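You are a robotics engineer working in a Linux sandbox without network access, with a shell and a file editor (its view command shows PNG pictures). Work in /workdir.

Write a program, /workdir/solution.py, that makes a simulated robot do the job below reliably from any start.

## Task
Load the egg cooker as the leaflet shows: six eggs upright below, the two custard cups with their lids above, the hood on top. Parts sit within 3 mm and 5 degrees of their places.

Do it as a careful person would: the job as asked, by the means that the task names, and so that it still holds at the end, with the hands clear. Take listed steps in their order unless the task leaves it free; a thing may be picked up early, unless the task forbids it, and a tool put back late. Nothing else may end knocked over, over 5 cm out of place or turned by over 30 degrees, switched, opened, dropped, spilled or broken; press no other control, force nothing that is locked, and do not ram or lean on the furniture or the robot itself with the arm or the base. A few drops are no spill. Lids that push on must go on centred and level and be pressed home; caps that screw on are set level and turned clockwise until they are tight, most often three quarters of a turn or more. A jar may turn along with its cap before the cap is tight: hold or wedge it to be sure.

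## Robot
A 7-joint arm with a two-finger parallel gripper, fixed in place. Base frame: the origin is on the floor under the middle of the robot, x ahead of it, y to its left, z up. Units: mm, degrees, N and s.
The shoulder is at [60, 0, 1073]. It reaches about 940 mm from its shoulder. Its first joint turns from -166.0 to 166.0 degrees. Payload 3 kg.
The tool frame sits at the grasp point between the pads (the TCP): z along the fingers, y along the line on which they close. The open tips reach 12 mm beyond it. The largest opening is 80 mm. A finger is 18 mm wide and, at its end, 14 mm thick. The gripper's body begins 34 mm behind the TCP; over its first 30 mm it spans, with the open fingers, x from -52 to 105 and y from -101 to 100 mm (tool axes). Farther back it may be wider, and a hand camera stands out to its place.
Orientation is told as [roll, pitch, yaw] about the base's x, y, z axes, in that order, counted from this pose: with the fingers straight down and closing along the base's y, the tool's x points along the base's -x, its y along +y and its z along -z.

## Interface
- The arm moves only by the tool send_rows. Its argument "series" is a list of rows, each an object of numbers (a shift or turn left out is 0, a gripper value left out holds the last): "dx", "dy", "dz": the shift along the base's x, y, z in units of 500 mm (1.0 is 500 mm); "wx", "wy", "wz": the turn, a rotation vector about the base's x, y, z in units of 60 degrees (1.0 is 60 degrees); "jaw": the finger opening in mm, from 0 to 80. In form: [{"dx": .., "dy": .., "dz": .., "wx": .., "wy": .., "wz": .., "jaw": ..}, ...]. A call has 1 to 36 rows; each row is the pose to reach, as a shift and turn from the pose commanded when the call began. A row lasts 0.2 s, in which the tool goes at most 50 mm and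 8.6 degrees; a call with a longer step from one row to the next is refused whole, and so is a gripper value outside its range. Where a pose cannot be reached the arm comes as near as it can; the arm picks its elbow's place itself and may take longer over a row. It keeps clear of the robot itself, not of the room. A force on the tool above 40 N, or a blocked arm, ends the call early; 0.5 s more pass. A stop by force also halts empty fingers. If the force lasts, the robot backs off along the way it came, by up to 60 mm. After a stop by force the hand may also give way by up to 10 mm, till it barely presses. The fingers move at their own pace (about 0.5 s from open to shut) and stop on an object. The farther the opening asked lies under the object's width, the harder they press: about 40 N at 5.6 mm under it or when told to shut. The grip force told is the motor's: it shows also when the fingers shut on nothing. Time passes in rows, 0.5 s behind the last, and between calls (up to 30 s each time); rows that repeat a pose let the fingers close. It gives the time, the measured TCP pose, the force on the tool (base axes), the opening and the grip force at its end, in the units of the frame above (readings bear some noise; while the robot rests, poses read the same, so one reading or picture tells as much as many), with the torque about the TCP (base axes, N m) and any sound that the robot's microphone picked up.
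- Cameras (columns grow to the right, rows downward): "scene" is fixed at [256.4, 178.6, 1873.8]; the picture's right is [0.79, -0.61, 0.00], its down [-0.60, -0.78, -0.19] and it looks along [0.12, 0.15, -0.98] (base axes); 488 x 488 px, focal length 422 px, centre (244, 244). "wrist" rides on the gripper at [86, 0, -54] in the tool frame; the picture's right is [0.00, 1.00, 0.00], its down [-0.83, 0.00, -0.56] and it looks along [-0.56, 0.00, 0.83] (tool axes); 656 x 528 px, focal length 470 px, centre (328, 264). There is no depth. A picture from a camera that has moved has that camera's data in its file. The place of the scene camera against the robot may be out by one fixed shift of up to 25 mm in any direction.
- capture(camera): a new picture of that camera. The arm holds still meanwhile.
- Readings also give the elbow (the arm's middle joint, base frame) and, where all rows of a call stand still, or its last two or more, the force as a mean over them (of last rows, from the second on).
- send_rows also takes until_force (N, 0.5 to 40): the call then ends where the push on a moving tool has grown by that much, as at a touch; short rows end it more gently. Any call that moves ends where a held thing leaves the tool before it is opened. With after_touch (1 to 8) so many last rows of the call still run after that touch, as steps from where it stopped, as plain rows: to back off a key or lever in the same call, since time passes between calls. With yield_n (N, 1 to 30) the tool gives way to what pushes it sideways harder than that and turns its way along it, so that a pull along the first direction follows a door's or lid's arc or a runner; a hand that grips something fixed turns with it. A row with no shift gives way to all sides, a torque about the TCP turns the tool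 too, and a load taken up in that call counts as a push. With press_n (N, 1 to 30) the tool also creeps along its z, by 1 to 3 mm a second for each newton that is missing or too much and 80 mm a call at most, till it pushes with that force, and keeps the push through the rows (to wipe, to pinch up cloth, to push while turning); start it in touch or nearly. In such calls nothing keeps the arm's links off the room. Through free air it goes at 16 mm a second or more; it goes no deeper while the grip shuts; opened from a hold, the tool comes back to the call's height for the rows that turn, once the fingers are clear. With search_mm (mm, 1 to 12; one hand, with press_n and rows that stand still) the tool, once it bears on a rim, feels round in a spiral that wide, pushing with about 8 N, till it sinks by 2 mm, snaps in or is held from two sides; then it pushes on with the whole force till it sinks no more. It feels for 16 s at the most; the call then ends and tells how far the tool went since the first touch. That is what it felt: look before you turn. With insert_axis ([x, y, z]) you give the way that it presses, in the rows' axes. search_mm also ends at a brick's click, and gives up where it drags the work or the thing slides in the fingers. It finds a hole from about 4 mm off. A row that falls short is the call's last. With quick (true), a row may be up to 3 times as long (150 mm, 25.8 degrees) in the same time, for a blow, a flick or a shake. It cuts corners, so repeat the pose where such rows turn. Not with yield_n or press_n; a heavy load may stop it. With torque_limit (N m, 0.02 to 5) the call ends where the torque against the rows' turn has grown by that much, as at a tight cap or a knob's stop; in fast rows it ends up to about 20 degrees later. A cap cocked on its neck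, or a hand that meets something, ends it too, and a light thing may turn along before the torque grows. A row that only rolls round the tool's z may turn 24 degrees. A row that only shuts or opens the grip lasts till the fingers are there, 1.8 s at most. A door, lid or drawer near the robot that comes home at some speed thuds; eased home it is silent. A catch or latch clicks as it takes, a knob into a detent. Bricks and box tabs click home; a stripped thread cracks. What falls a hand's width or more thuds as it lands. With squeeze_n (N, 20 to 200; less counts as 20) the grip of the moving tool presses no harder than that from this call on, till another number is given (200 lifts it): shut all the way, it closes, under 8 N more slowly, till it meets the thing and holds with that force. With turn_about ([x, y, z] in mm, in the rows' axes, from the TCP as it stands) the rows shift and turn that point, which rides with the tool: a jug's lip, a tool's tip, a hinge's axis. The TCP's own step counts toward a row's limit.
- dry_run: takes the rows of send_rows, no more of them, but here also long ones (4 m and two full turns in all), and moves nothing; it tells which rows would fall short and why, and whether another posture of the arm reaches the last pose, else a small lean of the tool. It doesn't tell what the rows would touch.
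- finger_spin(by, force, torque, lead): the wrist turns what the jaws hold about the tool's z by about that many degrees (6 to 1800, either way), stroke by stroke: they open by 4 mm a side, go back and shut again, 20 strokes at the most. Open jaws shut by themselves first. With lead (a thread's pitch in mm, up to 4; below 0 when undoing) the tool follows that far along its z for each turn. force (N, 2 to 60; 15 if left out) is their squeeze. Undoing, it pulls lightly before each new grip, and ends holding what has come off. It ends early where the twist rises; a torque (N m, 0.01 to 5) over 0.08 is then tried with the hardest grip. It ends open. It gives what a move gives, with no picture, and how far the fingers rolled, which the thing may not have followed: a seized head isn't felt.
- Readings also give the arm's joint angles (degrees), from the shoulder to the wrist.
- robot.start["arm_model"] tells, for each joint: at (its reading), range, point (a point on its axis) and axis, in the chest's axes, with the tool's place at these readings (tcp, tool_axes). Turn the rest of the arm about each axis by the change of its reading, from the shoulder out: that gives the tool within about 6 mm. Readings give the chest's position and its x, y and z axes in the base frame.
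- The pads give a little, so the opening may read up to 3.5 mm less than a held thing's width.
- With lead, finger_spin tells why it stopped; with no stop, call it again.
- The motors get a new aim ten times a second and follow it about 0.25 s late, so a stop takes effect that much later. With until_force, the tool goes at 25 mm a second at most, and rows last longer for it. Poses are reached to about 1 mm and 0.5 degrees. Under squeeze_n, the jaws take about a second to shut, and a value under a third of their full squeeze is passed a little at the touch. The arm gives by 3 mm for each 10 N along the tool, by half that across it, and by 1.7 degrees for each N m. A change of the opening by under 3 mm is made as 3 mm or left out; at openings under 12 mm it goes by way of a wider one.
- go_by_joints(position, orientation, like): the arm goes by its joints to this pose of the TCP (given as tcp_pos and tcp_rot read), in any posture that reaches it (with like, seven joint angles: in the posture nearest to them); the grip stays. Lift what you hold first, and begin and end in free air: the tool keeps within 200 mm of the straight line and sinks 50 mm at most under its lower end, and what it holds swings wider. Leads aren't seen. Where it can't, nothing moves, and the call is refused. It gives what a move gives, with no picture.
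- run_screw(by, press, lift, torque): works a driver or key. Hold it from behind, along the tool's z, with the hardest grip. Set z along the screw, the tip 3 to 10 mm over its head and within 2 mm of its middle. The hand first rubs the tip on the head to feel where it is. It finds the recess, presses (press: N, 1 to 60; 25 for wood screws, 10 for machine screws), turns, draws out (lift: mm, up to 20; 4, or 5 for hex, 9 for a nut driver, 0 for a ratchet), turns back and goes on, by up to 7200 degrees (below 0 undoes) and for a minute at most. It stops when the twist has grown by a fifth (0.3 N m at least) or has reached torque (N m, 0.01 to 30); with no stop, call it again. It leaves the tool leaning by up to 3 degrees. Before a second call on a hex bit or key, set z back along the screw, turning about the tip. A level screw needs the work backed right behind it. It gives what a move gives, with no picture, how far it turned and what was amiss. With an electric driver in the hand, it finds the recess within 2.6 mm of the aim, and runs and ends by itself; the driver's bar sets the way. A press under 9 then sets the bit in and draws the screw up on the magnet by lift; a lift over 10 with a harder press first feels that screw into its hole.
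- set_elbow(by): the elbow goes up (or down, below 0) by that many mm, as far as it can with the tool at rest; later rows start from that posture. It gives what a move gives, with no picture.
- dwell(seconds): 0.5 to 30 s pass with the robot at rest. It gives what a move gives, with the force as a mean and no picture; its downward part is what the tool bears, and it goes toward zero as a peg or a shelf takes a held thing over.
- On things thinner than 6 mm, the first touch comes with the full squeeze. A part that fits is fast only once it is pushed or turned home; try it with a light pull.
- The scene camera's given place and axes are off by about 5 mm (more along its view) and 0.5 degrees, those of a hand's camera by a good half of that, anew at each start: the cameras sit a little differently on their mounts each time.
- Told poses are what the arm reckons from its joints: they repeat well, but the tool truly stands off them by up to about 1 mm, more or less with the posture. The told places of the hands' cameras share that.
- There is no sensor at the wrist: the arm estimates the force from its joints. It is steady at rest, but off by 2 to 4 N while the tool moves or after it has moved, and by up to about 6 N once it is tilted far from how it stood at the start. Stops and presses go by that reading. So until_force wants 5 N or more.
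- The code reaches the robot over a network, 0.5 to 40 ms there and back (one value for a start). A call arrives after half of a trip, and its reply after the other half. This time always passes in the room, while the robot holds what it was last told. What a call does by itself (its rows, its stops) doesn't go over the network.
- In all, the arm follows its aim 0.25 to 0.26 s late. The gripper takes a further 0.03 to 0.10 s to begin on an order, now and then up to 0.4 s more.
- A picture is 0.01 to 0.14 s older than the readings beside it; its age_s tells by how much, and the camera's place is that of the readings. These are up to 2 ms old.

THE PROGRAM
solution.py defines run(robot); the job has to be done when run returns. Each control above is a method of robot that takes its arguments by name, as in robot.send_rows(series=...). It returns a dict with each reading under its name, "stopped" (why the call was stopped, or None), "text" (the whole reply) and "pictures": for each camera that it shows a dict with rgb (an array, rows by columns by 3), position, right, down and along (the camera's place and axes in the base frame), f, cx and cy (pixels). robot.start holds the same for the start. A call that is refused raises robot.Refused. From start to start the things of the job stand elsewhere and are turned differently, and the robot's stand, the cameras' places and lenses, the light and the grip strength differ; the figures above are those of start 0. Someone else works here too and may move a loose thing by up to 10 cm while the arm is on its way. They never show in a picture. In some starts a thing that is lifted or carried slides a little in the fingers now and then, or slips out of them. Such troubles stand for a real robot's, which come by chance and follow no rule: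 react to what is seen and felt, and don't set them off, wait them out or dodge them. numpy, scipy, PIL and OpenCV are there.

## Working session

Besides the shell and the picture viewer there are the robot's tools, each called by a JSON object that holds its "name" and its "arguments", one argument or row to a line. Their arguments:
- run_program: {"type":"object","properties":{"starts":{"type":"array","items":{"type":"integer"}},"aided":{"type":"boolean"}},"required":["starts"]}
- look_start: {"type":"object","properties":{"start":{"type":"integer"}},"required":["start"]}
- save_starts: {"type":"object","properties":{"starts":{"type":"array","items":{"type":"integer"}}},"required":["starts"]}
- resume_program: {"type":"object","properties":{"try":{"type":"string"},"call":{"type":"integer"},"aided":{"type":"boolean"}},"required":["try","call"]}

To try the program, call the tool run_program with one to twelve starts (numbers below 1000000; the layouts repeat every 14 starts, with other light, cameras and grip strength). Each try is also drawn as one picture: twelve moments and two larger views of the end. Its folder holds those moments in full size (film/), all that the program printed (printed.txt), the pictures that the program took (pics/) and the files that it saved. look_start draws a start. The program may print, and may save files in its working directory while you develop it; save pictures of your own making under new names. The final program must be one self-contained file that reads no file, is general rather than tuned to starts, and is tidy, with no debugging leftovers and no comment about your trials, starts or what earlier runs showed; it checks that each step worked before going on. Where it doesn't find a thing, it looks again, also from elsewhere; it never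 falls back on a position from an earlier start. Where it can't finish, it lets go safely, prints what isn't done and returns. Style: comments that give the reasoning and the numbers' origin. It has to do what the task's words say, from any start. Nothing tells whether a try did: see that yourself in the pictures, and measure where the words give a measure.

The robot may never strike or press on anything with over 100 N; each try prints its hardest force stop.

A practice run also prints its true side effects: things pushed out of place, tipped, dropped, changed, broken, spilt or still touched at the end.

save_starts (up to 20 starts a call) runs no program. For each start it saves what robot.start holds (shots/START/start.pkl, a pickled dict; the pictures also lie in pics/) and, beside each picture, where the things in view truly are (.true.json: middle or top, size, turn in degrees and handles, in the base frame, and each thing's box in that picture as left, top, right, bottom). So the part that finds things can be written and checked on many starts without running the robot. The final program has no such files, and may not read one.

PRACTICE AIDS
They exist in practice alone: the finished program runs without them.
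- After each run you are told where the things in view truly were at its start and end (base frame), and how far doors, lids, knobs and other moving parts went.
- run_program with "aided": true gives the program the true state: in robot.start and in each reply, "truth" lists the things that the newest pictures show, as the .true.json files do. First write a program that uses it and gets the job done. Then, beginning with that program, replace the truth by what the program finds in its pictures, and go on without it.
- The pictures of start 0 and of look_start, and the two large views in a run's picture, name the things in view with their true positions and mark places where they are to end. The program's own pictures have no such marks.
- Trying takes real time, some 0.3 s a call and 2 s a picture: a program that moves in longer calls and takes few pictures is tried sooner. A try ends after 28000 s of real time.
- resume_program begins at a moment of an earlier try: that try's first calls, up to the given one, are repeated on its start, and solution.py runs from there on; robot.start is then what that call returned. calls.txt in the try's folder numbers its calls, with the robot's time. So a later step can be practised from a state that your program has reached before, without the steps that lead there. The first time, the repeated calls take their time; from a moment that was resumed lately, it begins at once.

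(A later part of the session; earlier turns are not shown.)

```bash
cd /workdir && cat src/p7_job.py
```

```text
# ----------------------------------------------------------------------------------------------
# The job
# ----------------------------------------------------------------------------------------------

ORDER = ("rack", "egg", "collar", "shelf", "cup", "lid", "hood")
LANDMARKS = ("cooker", "rack", "shelf")  # their outlines are the sharpest
AROUND_COOKER = [kind for kind in COUNTS if kind != "cooker"]
CAMERA_DIP = 55.8  # how steeply the camera looks down while the fingers are upright
WIDE_OPEN = 80.0
HOVER = 70.0  # at this height over its grip, a thing is in the picture
PATIENCE = 10  # moves of one thing, before it is given up

# What bears each kind of part, and where on it.
BEARERS = dict(
    rack=("cooker", [flat(z=46)]),
    egg=("rack", [flat(x, y, PLATE) @ nested(0) for x, y in RACK_HOLES]),
    collar=("cooker", [flat(z=52)]),
    shelf=("collar", [flat(z=51)]),
    cup=("shelf", [flat(-52, 0, PLATE), flat(52, 0, PLATE)]),
    lid=("cup", [flat(z=34)]),
    hood=("shelf", [flat(z=PLATE)]),
)
# The squeeze in N: the least that the jaws give for what is frail, more where a thing's weight has a lever.
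SQUEEZE = dict(rack=60, egg=20, collar=60, shelf=60, cup=30, lid=40, hood=60)
# From this height over its seat, which is clear of all that it must pass, a part is lowered by feel.
APPROACH = dict(rack=30, egg=55, collar=60, shelf=28, cup=48, lid=22, hood=78)
# The shift and the turn up to which a part counts as seated.  The task allows 3 mm and 5 degrees, less
# the camera's error, but a large part that is caught on a rim leans by as little as 2 degrees.
LIMITS = dict(rack=(1.8, 1.3), egg=(2.0, 3.0), collar=(2.0, 1.3), shelf=(2.0, 1.3), cup=(1.7, 3.0), lid=(1.7, 3.5),
              hood=(2.0, 1.3))


def vantage(target, reach, yaw, elevation):
    """The tool pose from which the camera has the target in the middle of its picture."""
    tool = tool_at((0, 0, 0), yaw, elevation - CAMERA_DIP)
    camera = tool @ CAMERA_MOUNT
    return pose(target - reach * camera[:3, 2] - camera[:3, 3], tool[:3, :3])


def turned(seats, kind):
    """The seats in each turn that is the same to the part."""
    return [seat @ flat(yaw=yaw) for seat in seats for yaw in (ALL_ROUND if kind in SMALL else (0, 180))]


def misfit(kind, frame, seat):
    """How far a part is off a seat: sideways, in height and in turn."""
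    shift, offset = middle(kind, frame) - middle(kind, seat), inverse(seat) @ frame
    turn = 0 if kind in SMALL else abs(wrap(heading(offset[:3, 0]), 180))
    return np.hypot(*shift[:2]), abs(shift[2]), max(turn, tilt(offset))


class Job:
    def __init__(self, robot):
        self.robot, self.arm, self.eye, self.table = robot, Arm(robot), Eye(), Table()
        self.shoulder = self.arm.kinematics.shoulder
        self.calibrated = False
        self.held = None  # the thing in the fingers, and its grip
        self.bay = None  # the rack's first place, which is free and level once the rack is loaded

    # ----- Moving and looking

    def planner(self, *left_out):
        return Planner(self.arm.kinematics, self.table, *left_out)

    def snap(self):
        view = View(self.robot.capture(camera="wrist")["pictures"]["wrist"], self.arm.tool, self.arm.gap, self.eye)
        view.cooker = next((cooker.pose for cooker in self.table.all("cooker")), None)
        return view

    def travel(self, goal):
        """Goes to a pose with the fingers wide open, or carries the held thing there at a gentler pace."""
        if self.held:
            thing, grip = self.held
            way = self.planner(thing).route(self.arm.joints, self.arm.tool, goal, grip.width, grip.load(thing.kind))
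        else:
            way = self.planner().route(self.arm.joints, self.arm.tool, goal, WIDE_OPEN)
        if way is None:
            raise Trouble("found no way there")
        self.arm.go(way[0], **(dict(pace=0.7) if self.held else dict(jaw=WIDE_OPEN)))

    def rise(self, by, pace=0.5):
        """Straight up, as far as the arm reaches."""
        while by > 0 and self.arm.kinematics.slack(raised(self.arm.tool, by)) < 0:
            by -= 4
        self.arm.go(self.arm.line_to(raised(self.arm.tool, max(by, 0))), pace, within=np.inf)

    def freshen_posture(self):
        if abs(self.arm.joints[4]) > Kinematics.FLIPPED:
            self.overlook(heading(self.arm.tool[:3, 3] - self.shoulder))
        self.arm.raise_elbow()

    def look(self, target, reach, turn, elevation):
        """A picture of a point, from as near to the given angle as the arm and the things about allow."""
        self.freshen_posture()
        planner, options, bearing = self.planner(), [], heading(target - self.shoulder)
        for aside, steeper, farther in itertools.product((0, 15, -15, 30, -30, 50, -50), (0, 10, -10, -20), (0, 60)):
            tool = vantage(target, reach + farther, bearing + turn + aside, elevation + steeper)
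            sight = target + np.outer(np.arange(90, reach, 20), -(tool @ CAMERA_MOUNT)[:3, 2])
            hidden = clearance(sight, planner.solids).min() < 20
            options.append((abs(aside) / 15 + abs(steeper) / 8 + farther / 30 + 4 * hidden, tool))
        for afresh in (False, True):
            if afresh:  # the arm's present posture may be what bars the way
                self.overlook(bearing)
            for _, tool in sorted(options, key=lambda option: option[0]):
                roomy = planner.cost(raised(tool, -15), WIDE_OPEN) < np.inf
                if roomy and planner.route(self.arm.joints, self.arm.tool, tool, WIDE_OPEN):
                    self.travel(tool)
                    return self.snap()
        raise Trouble("found no place to look from")

    def overlook(self, bearing, radius=480, reach=520, elevation=86):
        """Goes high over the table by the joints, which also brings the elbow back up.  Tells whether it could."""
        high = raised(self.arm.tool, max(self.table.floor + 372 - self.arm.tool[2, 3], 0))
        while self.arm.kinematics.slack(high) < 0 and distance(high, self.arm.tool) < 600:
            high[:2, 3] += 10 * unit(self.shoulder[:2] - high[:2, 3])
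        self.arm.go(self.arm.line_to(high), within=np.inf, jaw=WIDE_OPEN)
        target = apply(flat(*self.shoulder[:2], self.table.floor, bearing), (radius, 0, 0))
        return self.arm.swing_to(vantage(target, reach, bearing, elevation), bearing)

    def survey(self, wide=False):
        """Pictures of the whole table top.  The scene camera is aimed at it, which gives the bearing."""
        scene = self.robot.start["pictures"]["scene"]
        place, along = np.array(scene["position"]), np.array(scene["along"])
        bearing = heading(place + along * (self.table.floor - place[2]) / along[2] - self.shoulder)
        turns = np.arange(-77, 78, 11) if wide else np.arange(-60, 61, 12)
        rings = ((640, 480, 76), (380, 480, 90), (860, 560, 58)) if wide else ((480, 520, 86), (760, 560, 68))
        if self.arm.joints[0] > bearing:
            turns = -turns
        views = [self.snap() for turn, ring in zip(turns, itertools.cycle(rings)) if self.overlook(bearing + turn, *ring)]
        if not views:
            raise Trouble("the arm could not get over the table")
        return views

    def calibrate(self, landmarks, views):
        """Corrects the camera's mount, so that these things fit all the views.  Returns the first one's fit."""
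        results = fit_together([thing.kind for thing in landmarks], [thing.pose for thing in landmarks], views,
                               8.0, (10, 10, 10, 1, 1, 10), calibrate=True)
        for thing, result in zip(landmarks, results):
            thing.pose = result.pose
        return results[0]

    def get_bearings(self):
        """Finds everything.  The camera is calibrated roughly from afar, and then on the cooker from five sides."""
        self.table.things.clear()
        views = self.survey()
        self.eye.balance(views)
        likely = []
        for kind in LANDMARKS:
            results = [locate(kind, guess, views, 10.0) for guess in likely_places(kind, views, self.table.floor, 3)]
            likely += [Thing(kind, max(results, key=lambda result: result.score).pose)] if results else []
        if likely:
            self.calibrate(likely, views)
        self.table.update(views)
        if {"cooker", "leaflet"} & set(self.table.missing()):
            views += self.survey(wide=True)
            self.table.update(views)
        for kind in {"cooker", "leaflet"} & set(self.table.missing()):
            raise Trouble(f"the {kind} was not found")
        cooker = self.table.one("cooker")
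        for how in ((280, 0, 80), (270, -90, 60), (260, 0, 45), (270, 90, 60), (260, 155, 70)):
            views.append(self.look(cooker.middle - (0, 0, 20), *how))
        if self.calibrate([thing for kind in LANDMARKS for thing in self.table.all(kind)], views).score < LEAST_SCORE["cooker"]:
            raise Trouble("the cooker could not be measured")
        self.table.floor = cooker.pose[2, 3]
        self.table.update(views, AROUND_COOKER)
        self.calibrated = True

    def search(self, kind):
        """Looks for what is missing of a kind: round its last place, then all over the table, then more widely.

        A thing that fell may lie on the table, near its seat, or on anything between.
        """
        top = self.ideal_seats(kind)[0][2, 3]
        levels = [self.table.floor, *np.arange(top, self.table.floor + 15, -22)]
        lost = [thing for thing in self.table.all(kind) if thing.lost]
        for stage in range(0 if lost else 1, 3):
            if stage == 0:
                views = [self.look(lost[0].middle, 420, turn, elevation) for turn, elevation in ((-30, 75), (40, 65))]
            else:
                views = self.survey(wide=stage == 2)
            for level in levels:
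                self.table.update(views, (kind,), level)
                if kind not in self.table.missing():
                    return

    def study(self, thing):
        """Two close pictures of a thing, which also bring its neighbours up to date."""
        before, small = thing.middle, thing.kind in SMALL
        views = [self.look(before, 190 if small else 300, 45, 52), self.look(before, 280 if small else 350, -20, 72)]
        seen = self.table.update(views, AROUND_COOKER)
        if thing not in seen:
            thing.lost = True
            raise Trouble(f"the {thing.kind} is not where it was")
        if np.linalg.norm(thing.middle - before) > 25:
            raise Trouble(f"the {thing.kind} was moved")
        if thing.moves > 2 and distance(thing.pose, self.nearest_seat(thing)) < 15:
            self.remeasure_bearers(thing, views)
        self.appraise(thing, seen[thing], views)
        return views

    def remeasure_bearers(self, thing, views):
        """A part that keeps missing its seat may have nudged what bears it."""
        for bearer in self.table.all(BEARERS[thing.kind][0]):
            result = fit(bearer.kind, bearer.pose, views, 5.0, (2, 2, 0.1, 0.05, 0.05, 1))
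            if result.score > self.table.least_score(bearer.kind, bearer.pose):
                bearer.pose = result.pose

    # ----- Where things belong

    def ideal_seats(self, kind):
        """The places of a kind of part, if everything under it sat dead centre."""
        bearer, places = BEARERS[kind]
        frames = [self.table.one(bearer).pose] if bearer == "cooker" else self.ideal_seats(bearer)
        return [frame @ place for frame in frames for place in places]

    def seats(self, kind):
        """The places of a kind of part, by the measured poses of the parts that bear it."""
        bearer, places = BEARERS[kind]
        seats = [thing.pose @ place for thing in self.table.all(bearer) if thing.loaded or bearer == "cooker" for place in places]
        # These have play enough to make up half of their bearer's error, so that errors don't pile up.
        for seat in seats if kind in ("cup", "lid", "hood") else ():
            ideal = min(self.ideal_seats(kind), key=lambda ideal: distance(ideal, seat))
            seat[:2, 3] = (seat[:2, 3] + ideal[:2, 3]) / 2
        return seats

    def nearest_seat(self, thing):
        return min(turned(self.seats(thing.kind), thing.kind), default=pose(), key=lambda seat: np.abs(seat - thing.pose).sum())

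    def vacant(self, thing, seats):
        others = [other.middle for other in self.table.present() if other.kind == thing.kind and other is not thing]
        return [seat for seat in seats if all(np.linalg.norm(middle(thing.kind, seat) - spot) > 35 for spot in others)]

    def appraise(self, thing, result, views):
        """Notes whether a thing sits in a seat, by a fit of it to these views."""
        seat = self.nearest_seat(thing)
        sideways, height, turn = misfit(thing.kind, result.pose, seat)
        # After several tries, the margin for the camera's error is given up.
        most_shift, most_turn = np.multiply(LIMITS[thing.kind], 1 if thing.moves < PATIENCE / 2 else 1.4)
        within_limits = sideways < most_shift and height < 2.5 and turn < most_turn
        if sideways > 10 or thing.kind == "egg":
            thing.loaded = within_limits
            return
        # A seated part is level and at a known height, which makes its place more certain.
        seated = fit(thing.kind, seat, views, 3.0, (1, 1, 0.1, 0.05, 0.05, 0.5))
        if thing.kind == "collar":
            # It is too faint to be measured as closely as the others, but it has less than a millimetre of
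            # play, and where one side is caught on the cooker's 8 mm lip, its middle stands 4 mm high.
            thing.loaded, seated.pose = seated.score > max(0.3, 0.78 * result.score) and height < 3.8, seat
        else:
            thing.loaded = within_limits
        if thing.loaded:
            thing.pose = seated.pose

    def destinations(self, thing):
        """Where a thing may go next, as lists of poses, the best list first."""
        seats = self.vacant(thing, self.seats(thing.kind))
        if thing.kind != "egg":
            return [turned(seats, thing.kind)]
        # The holes beside the tab are hard to reach once they have neighbours, so they come first.
        beside_tab = [seat for seat in seats if distance(seat, self.table.one("rack").pose) < 50]
        tipped = tilt(thing.pose)
        choices = [turned(beside_tab, "egg"), turned(seats, "egg")] if tipped < 60 else []
        # The hand can't turn an egg by 90 degrees so near the table, but a hole holds it part way up.
        # A hole in the tray also serves to change the grip on an egg that is hemmed in.
        holes = [tray.pose @ flat(x, y, TRAY_TOP) for tray in self.table.all("tray") for x, y in RACK_HOLES]
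        holes += [seat @ inverse(nested(0)) for seat in seats]
        for left in sorted({max(tipped - gain, 0) for gain in (55, 30, 0)}):
            places = self.vacant(thing, [hole @ flat(yaw=yaw) @ nested(left) for hole in holes for yaw in ALL_ROUND[::2]])
            choices.append([place for place in places if left < tipped - 5 or distance(place, thing.pose) > 50])
        return choices

    def sidings(self, thing):
        """Free places for a thing that is in the way."""
        solids, points = self.planner(thing).solids[1:], load_points(thing.kind)
        places = [self.bay @ flat(x) for x in ((0, -60, 60) if thing.kind in SMALL else (0,))]
        return turned([place for place in places if clearance(apply(place, points), solids).min() > 6], thing.kind)

    def plan(self, thing, destinations, *left_out):
        """The grip for a thing, and the first list of poses that it can be taken to with that; or None."""
        planner = self.planner(thing, *left_out)
        grips = egg_grips(thing.pose) if thing.kind == "egg" else part_grips(thing.kind)
        for seats in filter(None, destinations):
            grip = planner.best_grip(self.arm.joints, self.arm.tool, thing, grips, seats)
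            if grip:
                return grip, seats
        return None

    # ----- Handling

    def pick(self, thing, grip, views):
        """Takes a thing, after a last look from just above.  Returns where the tool closed, in the thing's frame."""
        self.travel(raised(thing.pose @ grip.tool, HOVER))
        result = fit(thing.kind, thing.pose, views + [self.snap()], 3.0, (3, 3, 3, 2, 2, 2))
        if result.agree[-1] < 0.6 * self.table.least_score(thing.kind, thing.pose) * result.sought[-1]:
            raise Trouble(f"the {thing.kind} was moved")
        thing.pose = result.pose
        goal = thing.pose @ grip.tool
        self.arm.send([raised(goal, HOVER)] * 3, jaw=grip.gap)
        if self.arm.feel(goal, 5.0, 12.0):
            raise Trouble(f"the hand touched something on its way down to the {thing.kind}")
        self.arm.set_gap(0, squeeze_n=SQUEEZE[thing.kind])
        if not grip.width - 5 < self.arm.gap < grip.width + 3:
            self.arm.set_gap(grip.gap)
            raise Trouble(f"the fingers missed the {thing.kind}")
        self.held = thing, grip
        # Closing centres the thing between the pads; along them, it is where the arm stopped.
        error = inverse(goal) @ self.arm.tool
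        return grip.tool @ flat(error[0, 3], 0, error[2, 3])

    def put(self, seats, closed_at):
        """Carries the held thing to the handiest of the seats, sets it down by feel and lets go."""
        thing, grip = self.held
        seat = self.planner(thing).best_seat(self.arm.joints, self.arm.tool, thing.kind, grip, seats)
        if seat is None:
            raise Trouble(f"found no way to the {thing.kind}'s place")
        goal = seat @ closed_at
        self.rise(12, pace=0.15)  # gently, as it may rub on a hole or a rim
        self.travel(raised(goal, APPROACH[thing.kind]))
        # The slow stretch starts early enough for a thing that has slid down in the fingers.
        if not self.arm.feel(raised(goal, 14), 5.0, 10.0):
            self.arm.feel(raised(goal, -4), 1.0, 7.0)
        thing.pose = seat
        self.let_go()

    def let_go(self):
        self.arm.set_gap(self.held[1].gap)
        self.held = None
        self.rise(60)

    def inspect(self, thing):
        """Looks at a thing that was set down, and at the eggs that it could have disturbed."""
        reach = 190 if thing.kind in SMALL else 300
        views = [self.look(thing.middle, reach, turn, 52) for turn in (-40, 45)]
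        result = max((locate(thing.kind, raised(thing.pose, high), views, 5.0) for high in (0, 6)), key=lambda each: each.score)
        if result.score < self.table.least_score(thing.kind, result.pose):
            thing.lost = True
            raise Trouble(f"the {thing.kind} is not where it was set down")
        thing.pose = result.pose
        self.appraise(thing, result, views)
        for egg in self.table.all("egg", loaded=True) if thing.kind in ("egg", "collar") else ():
            result = locate("egg", egg.pose, views, 5.0)
            sideways, _, turn = misfit("egg", result.pose, self.nearest_seat(egg))
            if result.score > 0.65 and result.sought.sum() > 110 and (sideways > 3 or turn > 5):
                egg.loaded = False  # it shows well, in both views, and looks askew: it gets a look of its own

    def make_room(self, thing):
        """Sets aside a loose neighbour that keeps the hand from a thing."""
        neighbours = [other for other in self.table.present() if other.kind in ORDER[2:] and not other.loaded
                      and other is not thing and distance(other.pose, thing.pose) < 260]
        for other in sorted(neighbours, key=lambda other: (other.kind not in SMALL, distance(other.pose, thing.pose))):
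            if self.sidings(other) and self.plan(thing, self.destinations(thing), other):
                views = self.study(other)
                plan = self.plan(other, [self.sidings(other)])
                if plan:
                    self.put(plan[1], self.pick(other, plan[0], views))
                    return
        raise Trouble(f"found no way to grip the {thing.kind}")

    def advance(self, thing):
        """One move of a thing toward its place."""
        thing.moves += 1
        views = self.study(thing)
        if thing.loaded:
            return
        if self.bay is None:
            self.bay = thing.pose
        self.freshen_posture()
        plan = self.plan(thing, self.destinations(thing))
        if plan:
            self.put(plan[1], self.pick(thing, plan[0], views))
            self.inspect(thing)
        elif thing.moves > 1:  # by now the others of its kind are out of the way
            self.make_room(thing)

    def free_hand(self):
        """What the hand still holds goes back to where it came from, or else straight down."""
        thing, grip = self.held
        self.arm.set_gap(0)
        if self.arm.gap < 1.5:  # it has slipped out, and lies somewhere below
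            thing.pose = pose((*self.arm.tool[:2, 3], thing.pose[2, 3]), thing.pose[:3, :3])
            thing.lost, self.held = True, None
            return
        try:
            self.put([thing.pose], grip.tool)
        except Trouble:
            if self.held:
                self.arm.feel(raised(self.arm.tool, self.table.floor - self.arm.tool[2, 3]), 4.0, 7.0)
                thing.pose = self.arm.tool @ inverse(grip.tool)
                self.let_go()

    def withdraw(self):
        """Takes the empty hand up and away, and gives the arm a fresh posture."""
        try:
            if self.held:
                self.free_hand()
            self.rise(60)
            self.overlook(heading(self.arm.tool[:3, 3] - self.shoulder))
        except (Trouble, self.robot.Refused) as trouble:
            print(trouble)

    def undone(self):
        return [kind for kind in ORDER if len(self.table.all(kind, loaded=True)) < COUNTS[kind]]

    def step(self):
        """Works on the first kind of part that is not loaded yet.  Tells whether there is still hope for it."""
        if not self.calibrated:
            self.get_bearings()
        kind = self.undone()[0]
        for other in self.undone():
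            if other == kind and kind in self.table.missing() or any(thing.lost for thing in self.table.all(other)):
                self.search(other)
        waiting = [thing for thing in self.table.all(kind, loaded=False) if not thing.lost and thing.moves < PATIENCE]
        if waiting:
            self.advance(min(waiting, key=lambda thing: (thing.moves, tilt(thing.pose) > 20)))
        return bool(waiting)


def run(robot):
    job = Job(robot)
    for _ in range(3 * PATIENCE):  # setbacks in all
        try:
            while job.undone() and job.step():
                pass
            break
        except (Trouble, robot.Refused) as trouble:
            print(trouble)
        finally:
            job.withdraw()
    print("not loaded: " + ", ".join(job.undone()) if job.undone() else "the cooker is loaded")
```

```bash
cd /workdir && cat src/p3_view.py
```

```text
# ----------------------------------------------------------------------------------------------
# Pictures, and fitting outlines to them
# ----------------------------------------------------------------------------------------------

@dataclass
class Eye:
    """What all pictures of the hand camera share: the error of its mount and its colour cast."""
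    fix: np.ndarray = field(default_factory=pose)
    cast: np.ndarray = field(default_factory=lambda: np.zeros(3))  # in warmth, hue and light

    def balance(self, views):
        """Takes the cast from the wooden table top, by far the largest warm thing in view."""
        colours = np.vstack([np.dstack(view.logs)[::6, ::6].reshape(-1, 3) for view in views])
        warm = np.percentile(colours[:, 0], 95)
        wood = (np.abs(colours[:, 0] - warm + 0.05) < 0.13) & (np.abs(colours[:, 1]) < 0.1)
        self.cast = np.median(colours[wood], axis=0) - (0.5, 0, 0)


class View:
    """One picture, with its colours split into channels that each make one material stand out.

    The channels are logarithms of colour ratios, so shade and exposure drop out of them.  Against
    white plastic, wood and egg shell have a warmth of 0.5, custard 0.9 and the blue glaze -0.65.
    The hue is what is left of green once warmth is taken out: 0 for white, grey and wood, 0.45 for
    the green plastic, 0.23 for custard and -0.04 for egg shell.
    """

    def __init__(self, picture, tool, gap, eye):
        # The camera's place is taken from the tool's reading, so that seeing and moving share its error.
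        axes = np.column_stack([picture["right"], picture["down"], picture["along"]])
        self.told = pose((tool @ CAMERA_MOUNT)[:3, 3], spin(spin_of(axes)))
        self.eye = eye
        self.cooker = None  # its pose, once it is known
        self.focal = picture["f"]
        self.middle = np.array([picture["cx"], picture["cy"]]) - 0.5
        self.rgb = cv2.GaussianBlur(picture["rgb"].astype(np.int16) * 64, (0, 0), 0.6)  # in 64ths of a level
        self.size = np.array(self.rgb.shape[1::-1])
        self.open = np.zeros(self.rgb.shape[:2], np.uint8)  # 255 on the room, 0 on the fingers and the picture's border
        self.open[3:-3, 3:-3] = 255
        for side in (-1, 1):
            corners = [(x, side * (gap / 2 + y), z) for x in (-11, 11) for y, z in FINGER_OUTLINE]
            pixels, _ = self.project(corners, CAMERA_MOUNT @ eye.fix)
            cv2.fillConvexPoly(self.open, cv2.convexHull(pixels.astype(np.int32)), 0)

    @property
    def camera(self):
        return self.told @ self.eye.fix

    def project(self, points, camera=None):
        """Pixels and depths."""
        local = apply(inverse(self.camera if camera is None else camera), points)
        depth = np.maximum(local[..., 2], 1e-3)
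        return local[..., :2] / depth[..., None] * self.focal + self.middle, depth

    def on_level(self, pixels, z):
        """Where the rays through these pixels meet the height z."""
        pixels = (np.asarray(pixels, float) - self.middle) / self.focal
        rays = np.concatenate([pixels, np.ones_like(pixels[..., :1])], axis=-1) @ self.camera[:3, :3].T
        return self.camera[:3, 3] + rays * (z - self.camera[2, 3]) / np.minimum(rays[..., 2:], -1e-3)

    def sample(self, image, pixels):
        pixels = np.asarray(pixels, np.float32)
        grid = pixels.reshape(-1, pixels.shape[-2], 2)
        return cv2.remap(image, grid, None, cv2.INTER_LINEAR).reshape(pixels.shape[:-1] + image.shape[2:])

    def shows(self, points):
        """Which of these points lie in the picture and not behind a finger."""
        pixels, _ = self.project(np.atleast_2d(points))
        return self.sample(self.open, np.clip(pixels, -1, self.size)) > 252

    @lru_cache(maxsize=36)  # all channels of all pictures would fill hundreds of megabytes
    def channel(self, name):
        return getattr(self, name)

    @property
    @lru_cache(maxsize=1)
    def logs(self):
        colours = self.rgb / np.float32(64) + 2
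        red, green, blue = np.log(colours).transpose(2, 0, 1)
        return red - blue, green - red + 0.42 * (red - blue), np.log(colours @ np.full(3, 1 / 3, np.float32))

    @property
    def warmth(self):
        return self.logs[0] - np.float32(self.eye.cast[0])

    @property
    def hue(self):
        return self.logs[1] - np.float32(self.eye.cast[1])

    @property
    def light(self):
        """0 on the table top, about -0.7 on the board and 0.6 on white plastic."""
        return self.logs[2] - np.float32(self.eye.cast[2])

    # Each of the following rises by about 1 from the surroundings to the material named.

    @property
    def white(self):
        return np.clip(np.minimum((0.45 - self.warmth) / 0.25, (self.light + 0.45) / 0.7), 0, 1)

    @property
    def dark(self):
        return -cv2.GaussianBlur(self.light, (0, 0), 0.6) / 0.35

    @property
    def socket(self):
        """The tray's holes, which are darker than the board, or eggs in their place."""
        return np.maximum(self.shell, np.clip((-0.72 - self.light) / 0.22, 0, 1))

    @property
    def green(self):
        return np.clip((self.hue - 0.6 * np.maximum(self.warmth - 0.5, 0)) / 0.4, 0, 1.2)

    @property
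    def blue(self):
        return np.clip(-self.warmth / 0.45, -0.15, 1)

    @property
    def custard(self):
        return np.clip(np.minimum(self.warmth / 0.7, self.hue / 0.15), 0, 1)

    @property
    def shell(self):
        """Wood in the shade has nearly the egg's hue, but it is darker and less warm.

        Within the cooker's rim there is no wood, but the green tab tints the eggs, so more hue is allowed there.
        """
        redness = 0.04 * np.clip(self.light, -0.4, 0.4) + 0.08 * (self.warmth - 0.5) - self.hue
        if self.cooker is not None:
            pixels, depth = self.project(apply(self.cooker, rectangle(104, 72)[0] + (0, 0, 60)))
            if depth.min() > 10:
                redness += 0.1 * cv2.fillConvexPoly(np.zeros_like(redness), cv2.convexHull(pixels.astype(np.int32)), 1)
        return np.clip(np.minimum(self.warmth / 0.4, (cv2.GaussianBlur(redness, (0, 0), 1.0) - 0.005) / 0.03), 0, 1)

    @property
    def glass(self):
        """The clear parts grey the wood behind them, add a trace of green to the board, and cool what is white."""
        on_wood = np.clip(self.warmth / 0.3, 0, 1)
        coolest = np.where(self.light > 0, np.float32(-0.15), np.float32(0.1))
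        return (1 - on_wood) * self.hue / 0.03 - np.maximum(self.warmth, coolest) / 0.12

    @property
    def streak(self):
        """Narrow bands of more glass than beside them, such as the collar's ledge."""
        glass = cv2.GaussianBlur(self.glass, (0, 0), 1.0)
        width = 15
        disc = cv2.getStructuringElement(cv2.MORPH_ELLIPSE, (width, width))
        plain = cv2.erode(((self.warmth > -0.15) & (self.hue < 0.09)).astype(np.float32), np.ones((7, 7)))
        return np.clip(cv2.morphologyEx(glass, cv2.MORPH_TOPHAT, disc), 0, 1) * plain


@dataclass
class Marks:
    """The edges found in one picture: for each, a point of the part and its line in the picture."""
    points: np.ndarray
    lines: np.ndarray  # (a, b, c): a camera point (x, y, z) is (a x + b y) / z + c pixels off the line
    weights: np.ndarray
    sought: int


def find_edges(view, edge, frame, reach):
    """Searches across one outline of a part, up to `reach` mm either way, for a drop in its channel."""
    points = apply(frame, edge.points)
    shown = view.shows(points)
    pixels, depth = view.project(points[shown])
    if not len(pixels):
        return Marks(np.zeros((0, 3)), np.zeros((0, 3)), np.zeros(0), 0)
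    across = unit((edge.normals[shown] @ frame[:3, :3].T @ view.camera[:3, :3])[:, :2])
    span = float(np.clip(reach * view.focal / np.median(depth), 2.0, 45.0))
    offsets = np.arange(-np.ceil(span) - 4, np.ceil(span) + 4.1, 0.5)
    spots = pixels[:, None] + offsets[:, None] * across[:, None]
    along = across[:, None, ::-1] * (1, -1)

    def drops(image):
        """The fall over 3 pixels, which spans the blur of the softest lens."""
        profile = np.mean([view.sample(image, spots + shift * along)
                           for shift in np.arange(-edge.smear, edge.smear + 0.1, 1.5)], axis=0)
        return profile[:, :-6] - profile[:, 6:]

    free = view.sample(view.open, spots) > 252
    drop, offsets = drops(view.channel(edge.channel)), offsets[3:-3]
    peak = (drop[:, 5:-5] >= np.maximum(drop[:, 4:-6], drop[:, 6:-4])) & free[:, 4:-12] & free[:, 12:-4]
    merit = np.where(peak, np.minimum(drop[:, 5:-5], 0.8) * np.exp(-0.5 * (offsets[5:-5] / span) ** 2), 0)
    each, best = np.arange(len(pixels)), merit.argmax(axis=1) + 5
    strength = drop[each, best] * (merit.max(axis=1) > 0)
    if edge.channel != "glass":
        # Colour ratios put an edge too far toward its darker side, so it is placed by the colours themselves.
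        colours = drops(view.rgb)
        drop = (colours * unit(colours[each, best])[:, None]).sum(axis=2)
        best = best - 4 + drop[each[:, None], best[:, None] + np.arange(-4, 5)].argmax(axis=1)
    before, here, after = (drop[each, best + step] for step in (-1, 0, 1))
    offset = offsets[best] + 0.25 * np.clip((after - before) / np.maximum(2 * here - before - after, 1e-3), -1, 1)
    found = pixels + offset[:, None] * across
    lines = np.column_stack([view.focal * across, ((view.middle - found) * across).sum(axis=1)])
    good = strength > 0.18
    return Marks(edge.points[shown][good], lines[good], np.minimum(strength[good] / 0.6, 1), len(pixels))


def measure(view, kind, frame, reach):
    eye = apply(inverse(frame), view.camera[:3, 3])
    parts = [find_edges(view, edge, frame, reach) for edge in OUTLINES[kind](eye) if len(edge.points)]
    return Marks(*(np.concatenate([getattr(part, name) for part in parts]) for name in ("points", "lines", "weights")),
                 sum(part.sought for part in parts))


@dataclass
class Fit:
    pose: np.ndarray
    agree: np.ndarray  # per view: how many points of the outline have a clear edge within a pixel or so
    sought: np.ndarray  # per view: how many are in the picture

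    @property
    def score(self):
        return self.agree.sum() / max(self.sought.sum(), 25)


def fit_together(kinds, guesses, views, reach, doubt, calibrate=False):
    """The poses that lay the parts' outlines on the pictures' edges, by robust least squares.

    `reach` is how far off the guesses may be, and `doubt` how firmly they are held where the
    pictures say little: mm along, then degrees about, the axes of the frame that the views are in.
    Each view may slip by 0.3 mm, as the arm's told pose errs a little differently from place to
    place.  With `calibrate`, the camera's mount is corrected too; it is told to some 4 mm and 0.4 degrees.
    """
    def offset(frame, guess, pivot):
        return np.r_[apply(frame, pivot) - apply(guess, pivot), np.radians(spin_of(frame[:3, :3] @ guess[:3, :3].T))]

    eye, frames = views[0].eye, list(guesses)
    pivots = [(0, 0, MIDDLE[kind]) for kind in kinds]
    slips = np.zeros((len(views), 3))
    stiffness = 1 / np.r_[np.full(3, 4.0), np.radians(np.full(3, 0.4)), np.full(slips.size, 0.3),
                          np.tile(np.r_[doubt[:3], np.radians(doubt[3:])], len(kinds))] ** 2
    first_part = 6 + slips.size
    free = slice(0 if calibrate else 6, None)
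    for span in [reach, *(span for span in (12.0, 8.0, 5.0, 3.0, 2.0) if span <= reach), 1.2, 1.2]:
        found, equations = [], []
        for part, index in np.ndindex(len(kinds), len(views)):
            view, marks = views[index], measure(views[index], kinds[part], frames[part], span)
            points = apply(frames[part], marks.points)
            local = apply(inverse(view.camera), points) + slips[index]
            slope = marks.lines / local[:, 2:]
            shift = slope @ view.camera[:3, :3].T
            rows = np.zeros((len(points), len(stiffness)))
            rows[:, np.r_[0:6, 6 + 3 * index + np.arange(3), first_part + 6 * part + np.arange(6)]] = np.hstack(
                [-slope, np.cross(slope, local), slope, shift, np.cross(points - apply(frames[part], pivots[part]), shift)])
            found.append(marks)
            equations.append((rows, (slope * local).sum(axis=1), marks.weights, view.focal / local[:, 2]))
        rows, misses, strengths, pixels_per_mm = map(np.concatenate, zip(*equations))
        drift = np.r_[offset(eye.fix, pose(), (0, 0, 0)), slips.ravel(), *map(offset, frames, guesses, pivots)]
        change = np.zeros(len(stiffness))
        for _ in range(4):  # edges that miss by much belong to something else, and count for less each time
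            weights = strengths / (1 + ((misses + rows @ change) / np.maximum(0.3 * span * pixels_per_mm, 0.6)) ** 2) ** 2
            system = np.diag(stiffness) + rows.T @ (rows * weights[:, None])
            pull = -stiffness * drift - rows.T @ (weights * misses)
            change[free] = np.linalg.solve(system[free, free], pull[free])
        eye.fix = eye.fix @ pose(change[:3], spin(np.degrees(change[3:6])))
        slips += change[6:first_part].reshape(-1, 3)
        for part, step in enumerate(change[first_part:].reshape(-1, 6)):
            centre, turn = apply(frames[part], pivots[part]), spin(np.degrees(step[3:]))
            frames[part] = pose(centre + step[:3] - turn @ centre, turn) @ frames[part]
    agree = [strengths @ np.exp(-0.5 * ((misses + rows @ change) / np.maximum(0.35 * pixels_per_mm, 0.7)) ** 2)
             for rows, misses, strengths, pixels_per_mm in equations]
    counts = np.reshape([agree, [marks.sought for marks in found]], (2, len(kinds), len(views)))
    return list(map(Fit, frames, *counts))


def fit(kind, guess, views, reach, doubt):
    return fit_together([kind], [guess], views, reach, doubt)[0]
```

```bash
cd /workdir && cat src/p4_search.py; cat dev/hook.py dev/mk.sh dev/sum.sh; cat dev/lib.py dev/ed.py; ls dev; ls -d tries/* 2>/dev/null | tail -15; ls
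```

```text
# ----------------------------------------------------------------------------------------------
# Finding things: a stencil is slid over a plan view, and its best places are tried by a fit
# ----------------------------------------------------------------------------------------------

CELL = 3.0  # mm to a cell of a plan view


def beyond_box(x, y, half_x, half_y):
    """How far points lie outside a rectangle (below 0 inside it)."""
    return np.maximum(np.abs(x) - half_x, np.abs(y) - half_y)


def from_holes(x, y):
    return np.min([np.hypot(x - hole_x, y - hole_y) for hole_x, hole_y in RACK_HOLES], axis=0)


def band(offset, width, margin):
    """Material where `offset` is within `width` of 0, and none for `margin` farther on both sides."""
    return np.abs(offset) < width, np.abs(offset) < width + margin


def patch(offset, margin):
    """Material where `offset` is below 0, and none for `margin` round it."""
    return offset < 0, offset < margin


def leaflet_corners(x, y):
    """The two corners of its foot; a straight edge alone could be the table's."""
    return beyond_box(x, y - 10, LEAFLET_HALF, 10) < 0, beyond_box(np.abs(x) - LEAFLET_HALF + 20, y - 4, 60, 16) < 0


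@dataclass
class Stencil:
    channel: str
    height: float  # of the feature, over the thing's underside
    shape: callable  # (x, y) -> where the channel is high, and where it counts at all
    radius: float
    period: float  # the turn after which it looks the same; 0 if it is round
    least: float  # contrast that is worth a fit


STENCILS = dict(
    cooker=Stencil("green", 58, lambda x, y: band(beyond_box(x, y, 104.5, 72.5), 4, 8), 150, 180, 0.2),
    rack=Stencil("white", PLATE, lambda x, y: patch(np.maximum(beyond_box(x, y, 95, 63), HOLE_RADIUS - from_holes(x, y)), 18),
                 140, 180, 0.4),
    shelf=Stencil("white", PLATE, lambda x, y: patch(beyond_box(x, y, 97, 65), 8), 135, 180, 0.4),
    hood=Stencil("green", 82, lambda x, y: patch(beyond_box(x, y, 26, 8), 14), 48, 180, 0.4),
    leaflet=Stencil("white", 0, leaflet_corners, 255, 360, 0.3),
    tray=Stencil("socket", 22, lambda x, y: patch(from_holes(x, y) - HOLE_RADIUS, 14), 105, 180, 0.35),
    cup=Stencil("custard", 34, lambda x, y: patch(np.hypot(x, y) - 22, 12), 36, 0, 0.3),
    lid=Stencil("blue", 6, lambda x, y: patch(np.hypot(x, y) - 27, 9), 39, 0, 0.2),
    egg=Stencil("shell", 24, lambda x, y: patch(np.hypot(x, y) - 21, 14), 36, 0, 0.25),
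    collar=Stencil("streak", 51, lambda x, y: band(beyond_box(x, y, 95, 63), 4, 8), 140, 180, 0.1),
)


def plan_view(views, channel, z):
    """A channel laid out on the level z, as a mean over the views, and the place of its first cell."""
    spots = np.vstack([view.on_level([(0, 0), view.size * (1, 0), view.size * (0, 1), view.size], z) for view in views])
    places = np.array([view.camera[:3, 3] for view in views])
    low = np.maximum(spots.min(axis=0), places.min(axis=0) - 600)
    high = np.minimum(spots.max(axis=0), places.max(axis=0) + 600)
    points = np.dstack(np.meshgrid(np.arange(low[0], high[0], CELL), np.arange(low[1], high[1], CELL), z))
    total, weight = 0, 1e-6
    for view in views:
        pixels, depth = view.project(points)
        pixels = np.clip(pixels, -2, view.size + 1)
        steepness = unit(view.camera[:3, 3] - points)[..., 2]
        share = view.sample(view.open, pixels) / 255 * steepness ** 6
        total += share * view.sample(cv2.GaussianBlur(view.channel(channel), (0, 0), 1.0), pixels)
        weight += share
    return np.where(weight > 0.01, total / weight, np.nan).astype(np.float32), points[0, 0]


def mean_under(plan, mask):
    return cv2.filter2D(plan, -1, mask / mask.sum(), borderType=cv2.BORDER_REPLICATE)


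def likely_places(kind, views, floor, most):
    """The best few places for a thing that stands at the height `floor`."""
    stencil = STENCILS[kind]
    plan, corner = plan_view(views, stencil.channel, floor + stencil.height)
    low, high = np.nan_to_num(plan, nan=0.25), np.nan_to_num(plan, nan=0.6)  # what is unseen speaks against a place
    cells = np.ceil(stencil.radius / CELL)
    x, y = np.meshgrid(*[np.arange(-cells, cells + 1) * CELL] * 2)
    yaws = np.arange(0, stencil.period, 4.0) if stencil.period else np.zeros(1)
    best, best_yaw = np.zeros_like(low), np.zeros_like(low)
    for yaw in yaws:
        cos, sin = np.cos(np.radians(yaw)), np.sin(np.radians(yaw))
        inside, counts = stencil.shape(cos * x + sin * y, cos * y - sin * x)
        contrast = mean_under(low, counts & inside) - mean_under(high, counts & ~inside)
        best_yaw[contrast > best] = yaw
        best = np.maximum(best, contrast)
    for _ in range(most):
        _, contrast, _, (column, row) = cv2.minMaxLoc(best)
        if contrast < stencil.least:
            return
        yield flat(corner[0] + column * CELL, corner[1] + row * CELL, floor, best_yaw[row, column])
        cv2.circle(best, (column, row), int(30 / CELL), 0, -1)


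def middle(kind, frame):
    return apply(frame, (0, 0, MIDDLE[kind]))


def egg_at(waist, toward, tipped):
    """An egg whose narrow end is tipped from upright toward a heading."""
    return pose(waist, spin((0, 0, toward)) @ spin((0, tipped, 0))) @ flat(z=-EGG_WAIST)


# How far each thing may lean where it stands: the board's edge is a step of 8 mm.
LEANS = dict(cooker=0.3, tray=0.1, leaflet=0.1, rack=2, shelf=2, collar=3, hood=3, cup=5, lid=15, egg=30)


def locate(kind, guess, views, reach):
    """The best fit near a guess, from the views that show that place."""
    views = [view for view in views if view.shows(middle(kind, guess))[0]]
    if not views:
        return Fit(guess, np.zeros(1), np.zeros(1))
    doubt = (reach, reach, reach / 2, LEANS[kind], LEANS[kind], 30 if kind == "egg" else 5)
    best = fit(kind, guess, views, reach, doubt)
    if kind == "egg":
        # It may stand or lie any way.  Its ends differ little, least of all from above, so it takes
        # clear evidence to change its attitude, and more to believe that it stands on its narrow end.
        def merit(result):
            return result.score - 0.12 * (tilt(result.pose) > 145)

        waist = middle(kind, best.pose)
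        attitudes = [egg_at(waist, 0, 0), *(egg_at(waist, toward, 90) for toward in range(0, 360, 60))]
        rival = max((fit(kind, other, views, 5.0, doubt) for other in attitudes), key=merit)
        for end_over_end in (pose(), pose((0, 0, EGG_LENGTH), spin((180, 0, 0)))):
            result = fit(kind, rival.pose @ end_over_end, views, 5.0, doubt)
            best = result if merit(result) > merit(best) + 0.05 else best
        best.pose = egg_at(middle(kind, best.pose), heading(best.pose[:3, 2]), tilt(best.pose))
    elif kind == "collar" and best.score < 0.5:
        # Its faint edges lie close together, so a fit can settle on the wrong ones.
        nudges = [change for side in (-1, 1) for change in
                  (flat(z=4 * side), pose(axes=spin((3 * side, 0, 0))), pose(axes=spin((0, 2 * side, 0))))]
        best = max([best, *(fit(kind, guess @ nudge, views, 3.0, doubt) for nudge in nudges)], key=lambda rival: rival.score)
    return best


@dataclass(eq=False)
class Thing:
    kind: str
    pose: np.ndarray
    loaded: bool = False  # seen in its place in the cooker
    lost: bool = False  # no longer where the pose says
    moves: int = 0  # how often it has been worked on

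    @property
    def middle(self):
        return middle(self.kind, self.pose)


# What is to be found, in the order of search, and the share of an outline that must show to believe it.
COUNTS = dict(cooker=1, leaflet=1, rack=1, shelf=1, hood=1, tray=1, cup=2, lid=2, egg=6, collar=1)
LEAST_SCORE = dict(cooker=0.5, leaflet=0.45, rack=0.6, shelf=0.6, hood=0.35, tray=0.0, cup=0.4, lid=0.45, egg=0.35, collar=0.35)
SMALL = ("egg", "cup", "lid")


class Table:
    """What is known of the things on the table."""

    def __init__(self):
        self.things = []
        self.floor = 748.0  # the board's top; a first guess, till the cooker has been measured

    def all(self, kind, loaded=None):
        return [thing for thing in self.things if thing.kind == kind and loaded in (None, thing.loaded)]

    def one(self, kind):
        return self.all(kind)[0]

    def present(self):
        return [thing for thing in self.things if not thing.lost]

    def missing(self):
        return [kind for kind, count in COUNTS.items() if sum(thing.kind == kind for thing in self.present()) < count]

    def least_score(self, kind, frame):
        """In the cooker a part is partly hidden, and the white rack has white behind much of its outline."""
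        stacked = frame[2, 3] > self.floor + 30
        return LEAST_SCORE[kind] * ((0.6 if kind == "rack" else 0.8) if stacked else 1)

    def taken(self, kind, frame, others):
        """Whether another thing is where this one would be; that also rules out the leaflet's drawings."""
        spot = middle(kind, frame)
        for other in others:
            x, y, _ = apply(inverse(other.pose), spot)
            if other.kind == "leaflet":
                inside = y > 0 and abs(x) < LEAFLET_HALF + 0.3 * y
            elif other.kind in SMALL:
                inside = kind in SMALL and np.linalg.norm(spot - other.middle) < (36 if kind == other.kind else 24)
            else:  # a small thing may lie on a large one, and the large ones stack in the cooker
                inside = kind not in SMALL and frame[2, 3] < self.floor + 30 and beyond_box(x, y, 95, 63) < 20
            if inside:
                return True
        return False

    def update(self, views, kinds=tuple(COUNTS), level=None):
        """Refits the loose things in view, and searches for those that are missing or not where they were.

        They are sought on the board, or at the given level.  Returns the fits of the things that were seen.
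        """
        seen, doubtful = {}, []
        for thing in self.things:
            if thing.loaded or thing.kind not in kinds:
                continue
            result = locate(thing.kind, thing.pose, views, 5.0)
            others = [other for other in self.present() if other is not thing and other.kind == thing.kind]
            clear = result.score > max(self.least_score(thing.kind, result.pose), 0.25)
            if clear and not self.taken(thing.kind, result.pose, others):
                thing.pose, thing.lost, seen[thing] = result.pose, False, result
            elif thing.lost or thing.kind != "tray" and any(view.shows(thing.middle)[0] for view in views):
                doubtful.append(thing)
        for kind in kinds:
            stale = [thing for thing in doubtful if thing.kind == kind]
            if not stale and kind not in self.missing():
                continue
            for guess in likely_places(kind, views, level or self.floor, COUNTS[kind] + 5):
                settled = [thing for thing in self.things if thing not in doubtful or thing in seen]
                if sum(thing.kind == kind for thing in settled) == COUNTS[kind]:
                    break
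                if self.taken(kind, guess, settled):
                    continue
                result = locate(kind, guess, views, 10.0)
                if result.score < self.least_score(kind, result.pose) or self.taken(kind, result.pose, settled):
                    continue
                # Things are moved by 10 cm at most, so a stale one nearby is this one.
                near = [thing for thing in stale if thing not in seen and (thing.lost or distance(thing.pose, result.pose) < 140)]
                if not near and len(self.all(kind)) < COUNTS[kind]:
                    near = [Thing(kind, result.pose)]
                    self.things += near
                if near:
                    thing = min(near, key=lambda thing: distance(thing.pose, result.pose))
                    thing.pose, thing.lost, seen[thing] = result.pose, False, result
        return seen




# ---- development logging
import pickle, time, traceback
LOG=[]; TRUTH={}
KINDS={'egg rack':'rack','egg':'egg','steam collar':'collar','cup shelf':'shelf','custard cup':'cup','cup lid':'lid','steam hood':'hood'}
SIZE=dict(rack=42,egg=56,collar=63,shelf=36,cup=40,lid=26,hood=91)
np.set_printoptions(precision=1,suppress=True,linewidth=200)
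NOTES=open('notes.txt','w')
def note(*a): print(f'[{len([l for l in LOG if l[0] not in ("state","view")])}|p{Spy.pics}]',*a,file=NOTES,flush=True)
class Spy:
    pics=0
    def __init__(s,r): s.r=r; s.start=r.start; s.Refused=r.Refused; s.truth=[]
    def __getattr__(s,n):
        def call(**k):
            try: r=getattr(s.r,n)(**k)
            except s.r.Refused as e: note('REFUSED',n,str(e)[:200]); raise
            if n=='capture': Spy.pics+=1; s.truth=r.get('truth',[])
            LOG.append((n,k,{a:b for a,b in r.items() if a!='pictures'}))
            if r.get('stopped') and 'as much as was asked' not in r['stopped']: note('  STOP:',str(r['stopped'])[:60],r['tcp_pos'],r['force'],'gap',r['finger_gap'])
            return r
        return call
def versus(job,kind,frame):
    if kind not in SIZE: return ''
    c=apply(frame,(0,0,SIZE[kind]/2)); T=[t for t in job.robot.truth if KINDS.get(t['name'])==kind]
    if not T: return ''
    t=min(T,key=lambda t:np.linalg.norm(c-t['centre']))
    return f"true-est {np.array(t['centre'])-c} tilt {t['tilt']}/{tilt(frame):.1f}"+('' if kind in SMALL else f" dyaw {wrap(t['yaw']-heading(frame[:,0]),180):.1f}")
def after(cls,name,fn):
    old=getattr(cls,name)
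    def new(self,*a,**k):
        try: r=old(self,*a,**k)
        except Trouble as e:
            if not hasattr(e,'seen'): e.seen=1; note('TROUBLE in',name,e); state(self)
            raise
        fn(self,r,*a,**k); return r
    setattr(cls,name,new)
LAST=[None]; _ft=fit_together
def fit_together(*a,**k):
    r=_ft(*a,**k); LAST[0]=r[0]; return r
_loc=locate
def locate(*a,**k):
    r=_loc(*a,**k); LAST[0]=r; return r
def sc(): return 'sc '+' '.join('%.2f/%d'%(a/max(b,1),b) for a,b in zip(LAST[0].agree,LAST[0].sought))
def state(j): LOG.append(('state',{},dict(things=[(t.kind,t.pose.copy(),t.loaded,t.lost,t.moves) for t in j.table.things],bay=j.bay,floor=j.table.floor,pics=Spy.pics,tool=j.arm.tool,joints=j.arm.joints)))
after(Job,'snap',lambda j,v:LOG.append(('view',{},dict(n=Spy.pics,tool=j.arm.tool,gap=j.arm.gap,cooker=v.cooker,truth=j.robot.truth,held=j.held and (j.held[0].kind,j.held[1].tool)))))
after(Job,'get_bearings',lambda j,r:(note('bearings fix',j.eye.fix[:3,3],'floor %.1f'%j.table.floor,'missing',j.table.missing()),state(j)))
after(Job,'study',lambda j,r,t:(note('study',t.kind,t.middle,'tilt %.0f'%tilt(t.pose),versus(j,t.kind,t.pose)),state(j)))
after(Job,'pick',lambda j,r,t,g,v:note(' pick',sc(),'stance',j.arm.stance[3:],'gap %.1f/%.1f'%(j.arm.gap,g.width),'q3 %.0f'%j.arm.joints[2]))
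_lg=Job.let_go
def let_go(j):
    t,g=j.held; f=j.arm.tool@inverse(g.tool); note(' drop off-seat',middle(t.kind,f)-t.middle,'stance',j.arm.stance[3:],'force',j.arm.force,'gap %.1f'%j.arm.gap); _lg(j)
Job.let_go=let_go
_ap=Job.appraise
def appraise(j,t,r,v):
    p=r.pose.copy(); s=j.nearest_seat(t); _ap(j,t,r,v)
    if distance(s,p)<40: note(' check',t.kind,t.loaded,'off',middle(t.kind,p)-middle(t.kind,s),'%.1f'%misfit(t.kind,p,s)[2],versus(j,t.kind,p),'| free %.2f'%r.score,'' if t.kind=='egg' else 'seated %.2f'%LAST[0].score,'' if t.kind=='egg' or not t.loaded else versus(j,t.kind,t.pose))
Job.appraise=appraise
_in=Job.inspect
def inspect(j,t):
    L=j.table.all('egg',True); _in(j,t); state(j)
    for e in L:
        if not e.loaded: note(' UNLOADED egg',e.middle,'%.1f'%tilt(e.pose),versus(j,'egg',e.pose))
Job.inspect=inspect
after(Job,'search',lambda j,r,k:(note('SEARCH',k,'missing',j.table.missing()),state(j)))
_pl=Job.plan
def plan(j,t,d,*l):
    t0=time.process_time(); r=_pl(j,t,d,*l); i=r and [x is r[1] for x in d].index(True)
    if r is None or i or time.process_time()-t0>8: note(' plan',t.kind,[x.kind for x in l],'choice',i,'of',len(d),'%.0fs'%(time.process_time()-t0))
    return r
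Job.plan=plan
for _n in('put','advance','inspect','step','make_room','free_hand','overlook'): after(Job,_n,lambda *a,**k:None)
_init=Job.__init__; JOB=[]
def init(j,r): _init(j,r); JOB.append(j)
Job.__init__=init
_run=run
def run(robot):
    t0=time.process_time()
    try: _run(Spy(robot))
    except Exception: note(traceback.format_exc()[-900:]); print('CRASH')
    note('cpu %.0f'%(time.process_time()-t0),'MB',__import__('resource').getrusage(0).ru_maxrss//1024,'undone',JOB[0].undone(),'clock',[l[2].get('clock') for l in LOG if l[0]=='send_rows'][-1:]); pickle.dump(dict(log=LOG,fix=JOB[0].eye.fix,cast=JOB[0].eye.cast,model={k:v for k,v in robot.start.items() if k!='pictures'}),open('log.pkl','wb'))
cd /workdir; cat src/p*.py "$@" > solution.py; python -m py_compile solution.py && echo built
# summary of the notable lines of a batch
for d in /workdir/runs/$1_start*; do echo "== $(basename $d)"; grep -v -e "] study" -e "  pick sc" -e "drop off" -e "True off" -e "choice 1 of" -e "TROUBLE in put the arm was stopped" -e "bearings.*missing \[\]" $d/notes.txt | sed 's/; the commande.* \[\([0-9]\)/ [\1/' | cut -c1-${2:-170}; done
import sys,os; sys.path.insert(0,'/workdir/dev')
from util import *
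for _f in sorted(glob.glob('/workdir/src/p*.py')): exec(compile(open(_f).read(),_f,'exec'))
from types import SimpleNamespace as NS
KIND={'egg rack':'rack','egg':'egg','steam collar':'collar','cup shelf':'shelf','custard cup':'cup','cup lid':'lid','steam hood':'hood','egg cooker':'cooker'}
np.set_printoptions(precision=2,suppress=True,linewidth=200)
def truepose(t):
    return flat(t['centre'][0],t['centre'][1],t['centre'][2]-t['size'][2]/2,t['yaw'])
def draw(view,kind,frame,img=None,col=(255,0,255),S=1):
    img=np.clip(view.rgb/64,0,255).astype(np.uint8) if img is None else img
    for e in OUTLINES[kind](apply(inverse(frame),view.camera[:3,3])):
        if len(e.points):
            for p in view.project(apply(frame,e.points))[0]:
                if np.abs(p).max()<3000: cv2.circle(img,tuple(np.round((p+.5)*S-.5).astype(int)),0 if S<2 else 1,col,-1)
    return img
def setcast(eye,views):
    w=np.concatenate([v.ratios[0][::6,::6].ravel() for v in views]); h=np.concatenate([v.ratios[1][::6,::6].ravel() for v in views])
    m=(w>.42)&(w<.9)&(abs(h)<.1); eye.cast=np.array([np.median(w[m])-.5,np.median(h[m])])
def prep(s,d):
    eye=Eye(); V=[View(o['pic'],o['tool'],o['gap'],eye) for o in d['out']]
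    for v,o in zip(V,d['out']): v.tag=o['tag']
    eye.balance([v for v in V if v.tag=='fan'])
    ths=[NS(kind='cooker',pose=flat(*COOKER[s%14],748,-45)@flat(0,4))]+[NS(kind='shelf',pose=truepose(t)) for t in layout(s) if t['name']=='cup shelf']
    r=fit_together([t.kind for t in ths],[t.pose for t in ths],[v for v in V if v.tag=='cal'],6.,(10,10,10,1,1,10),True)
    for t,f in zip(ths,r): t.pose=f.pose
    return eye,V,ths,r
class Run:
    def __init__(s,run):
        s.dir=glob.glob(f'/workdir/runs/{run}*')[0]; d=pickle.load(open(s.dir+'/log.pkl','rb')); s.log=d['log']; s.eye=Eye(d['fix'],d['cast']); s.start=d['model']
        s.files=sorted(glob.glob(s.dir+'/pics/*_wrist.png')); s.views={l[2]['n']:l[2] for l in s.log if l[0]=='view'}; s.states=[l[2] for l in s.log if l[0]=='state']
    def pic(s,n):
        f=s.files[n]; d=json.load(open(f[:-4]+'.json')); d['rgb']=np.array(Image.open(f).convert('RGB')); return d
    def view(s,n):
        o=s.views[n]; v=View(s.pic(n),o['tool'],o['gap'],s.eye); v.cooker=o['cooker']; v.truth=o['truth']; v.tool=o['tool']; v.held=o['held']; return v
    def state(s,n): return [x for x in s.states if x['pics']<=n][-1]
    def job(s,n):
        st=s.state(n); j=Job(NS(start=s.start)); j.eye=s.eye; j.table.floor=st['floor']; j.table.things=[Thing(*t) for t in st['things']]; j.bay=st.get('bay'); j.arm.tool=st['tool']; j.arm.joints=st['joints']; return j
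def sub(f,a,b,n=1):
    f=f if '/' in f else __import__('glob').glob(f'/workdir/src/{f}_*.py')[0]
    s=open(f).read(); assert s.count(a)>=1,(f,a); open(f,'w').write(s.replace(a,b) if n==0 else s.replace(a,b,n))
def between(f,a,b,new):
    f=f if '/' in f else __import__('glob').glob(f'/workdir/src/{f}_*.py')[0]
    s=open(f).read(); i=s.index(a); k=s.index(b,i) if b else len(s); open(f,'w').write(s[:i]+new+s[k:])
a1.py
a2.py
armlib.py
c1.py
cal004.npy
d1.py
d2.py
d3.py
drop.py
e1.py
e2.py
e20.py
e21.py
e22.py
e23.py
e24.py
e25.py
ed.py
eggprof.npy
ev.py
exp_data.py
fault.py
fault2.py
g1.py
h1.py
hook.py
hookf.py
j1.py
k1.py
k2.py
lib.py
m1.py
m2.py
m3.py
m4.py
m5.py
m6.py
mk.sh
mkres.py
mont.py
p1.py
p2.py
q1.py
r1.py
res.py
s1.py
s2.py
show.py
sum.sh
t1.py
t2.py
t3.py
util.py
v1.py
__pycache__
dev
pics
runs
shots
solution.py
src
src_v20
start0
view
```

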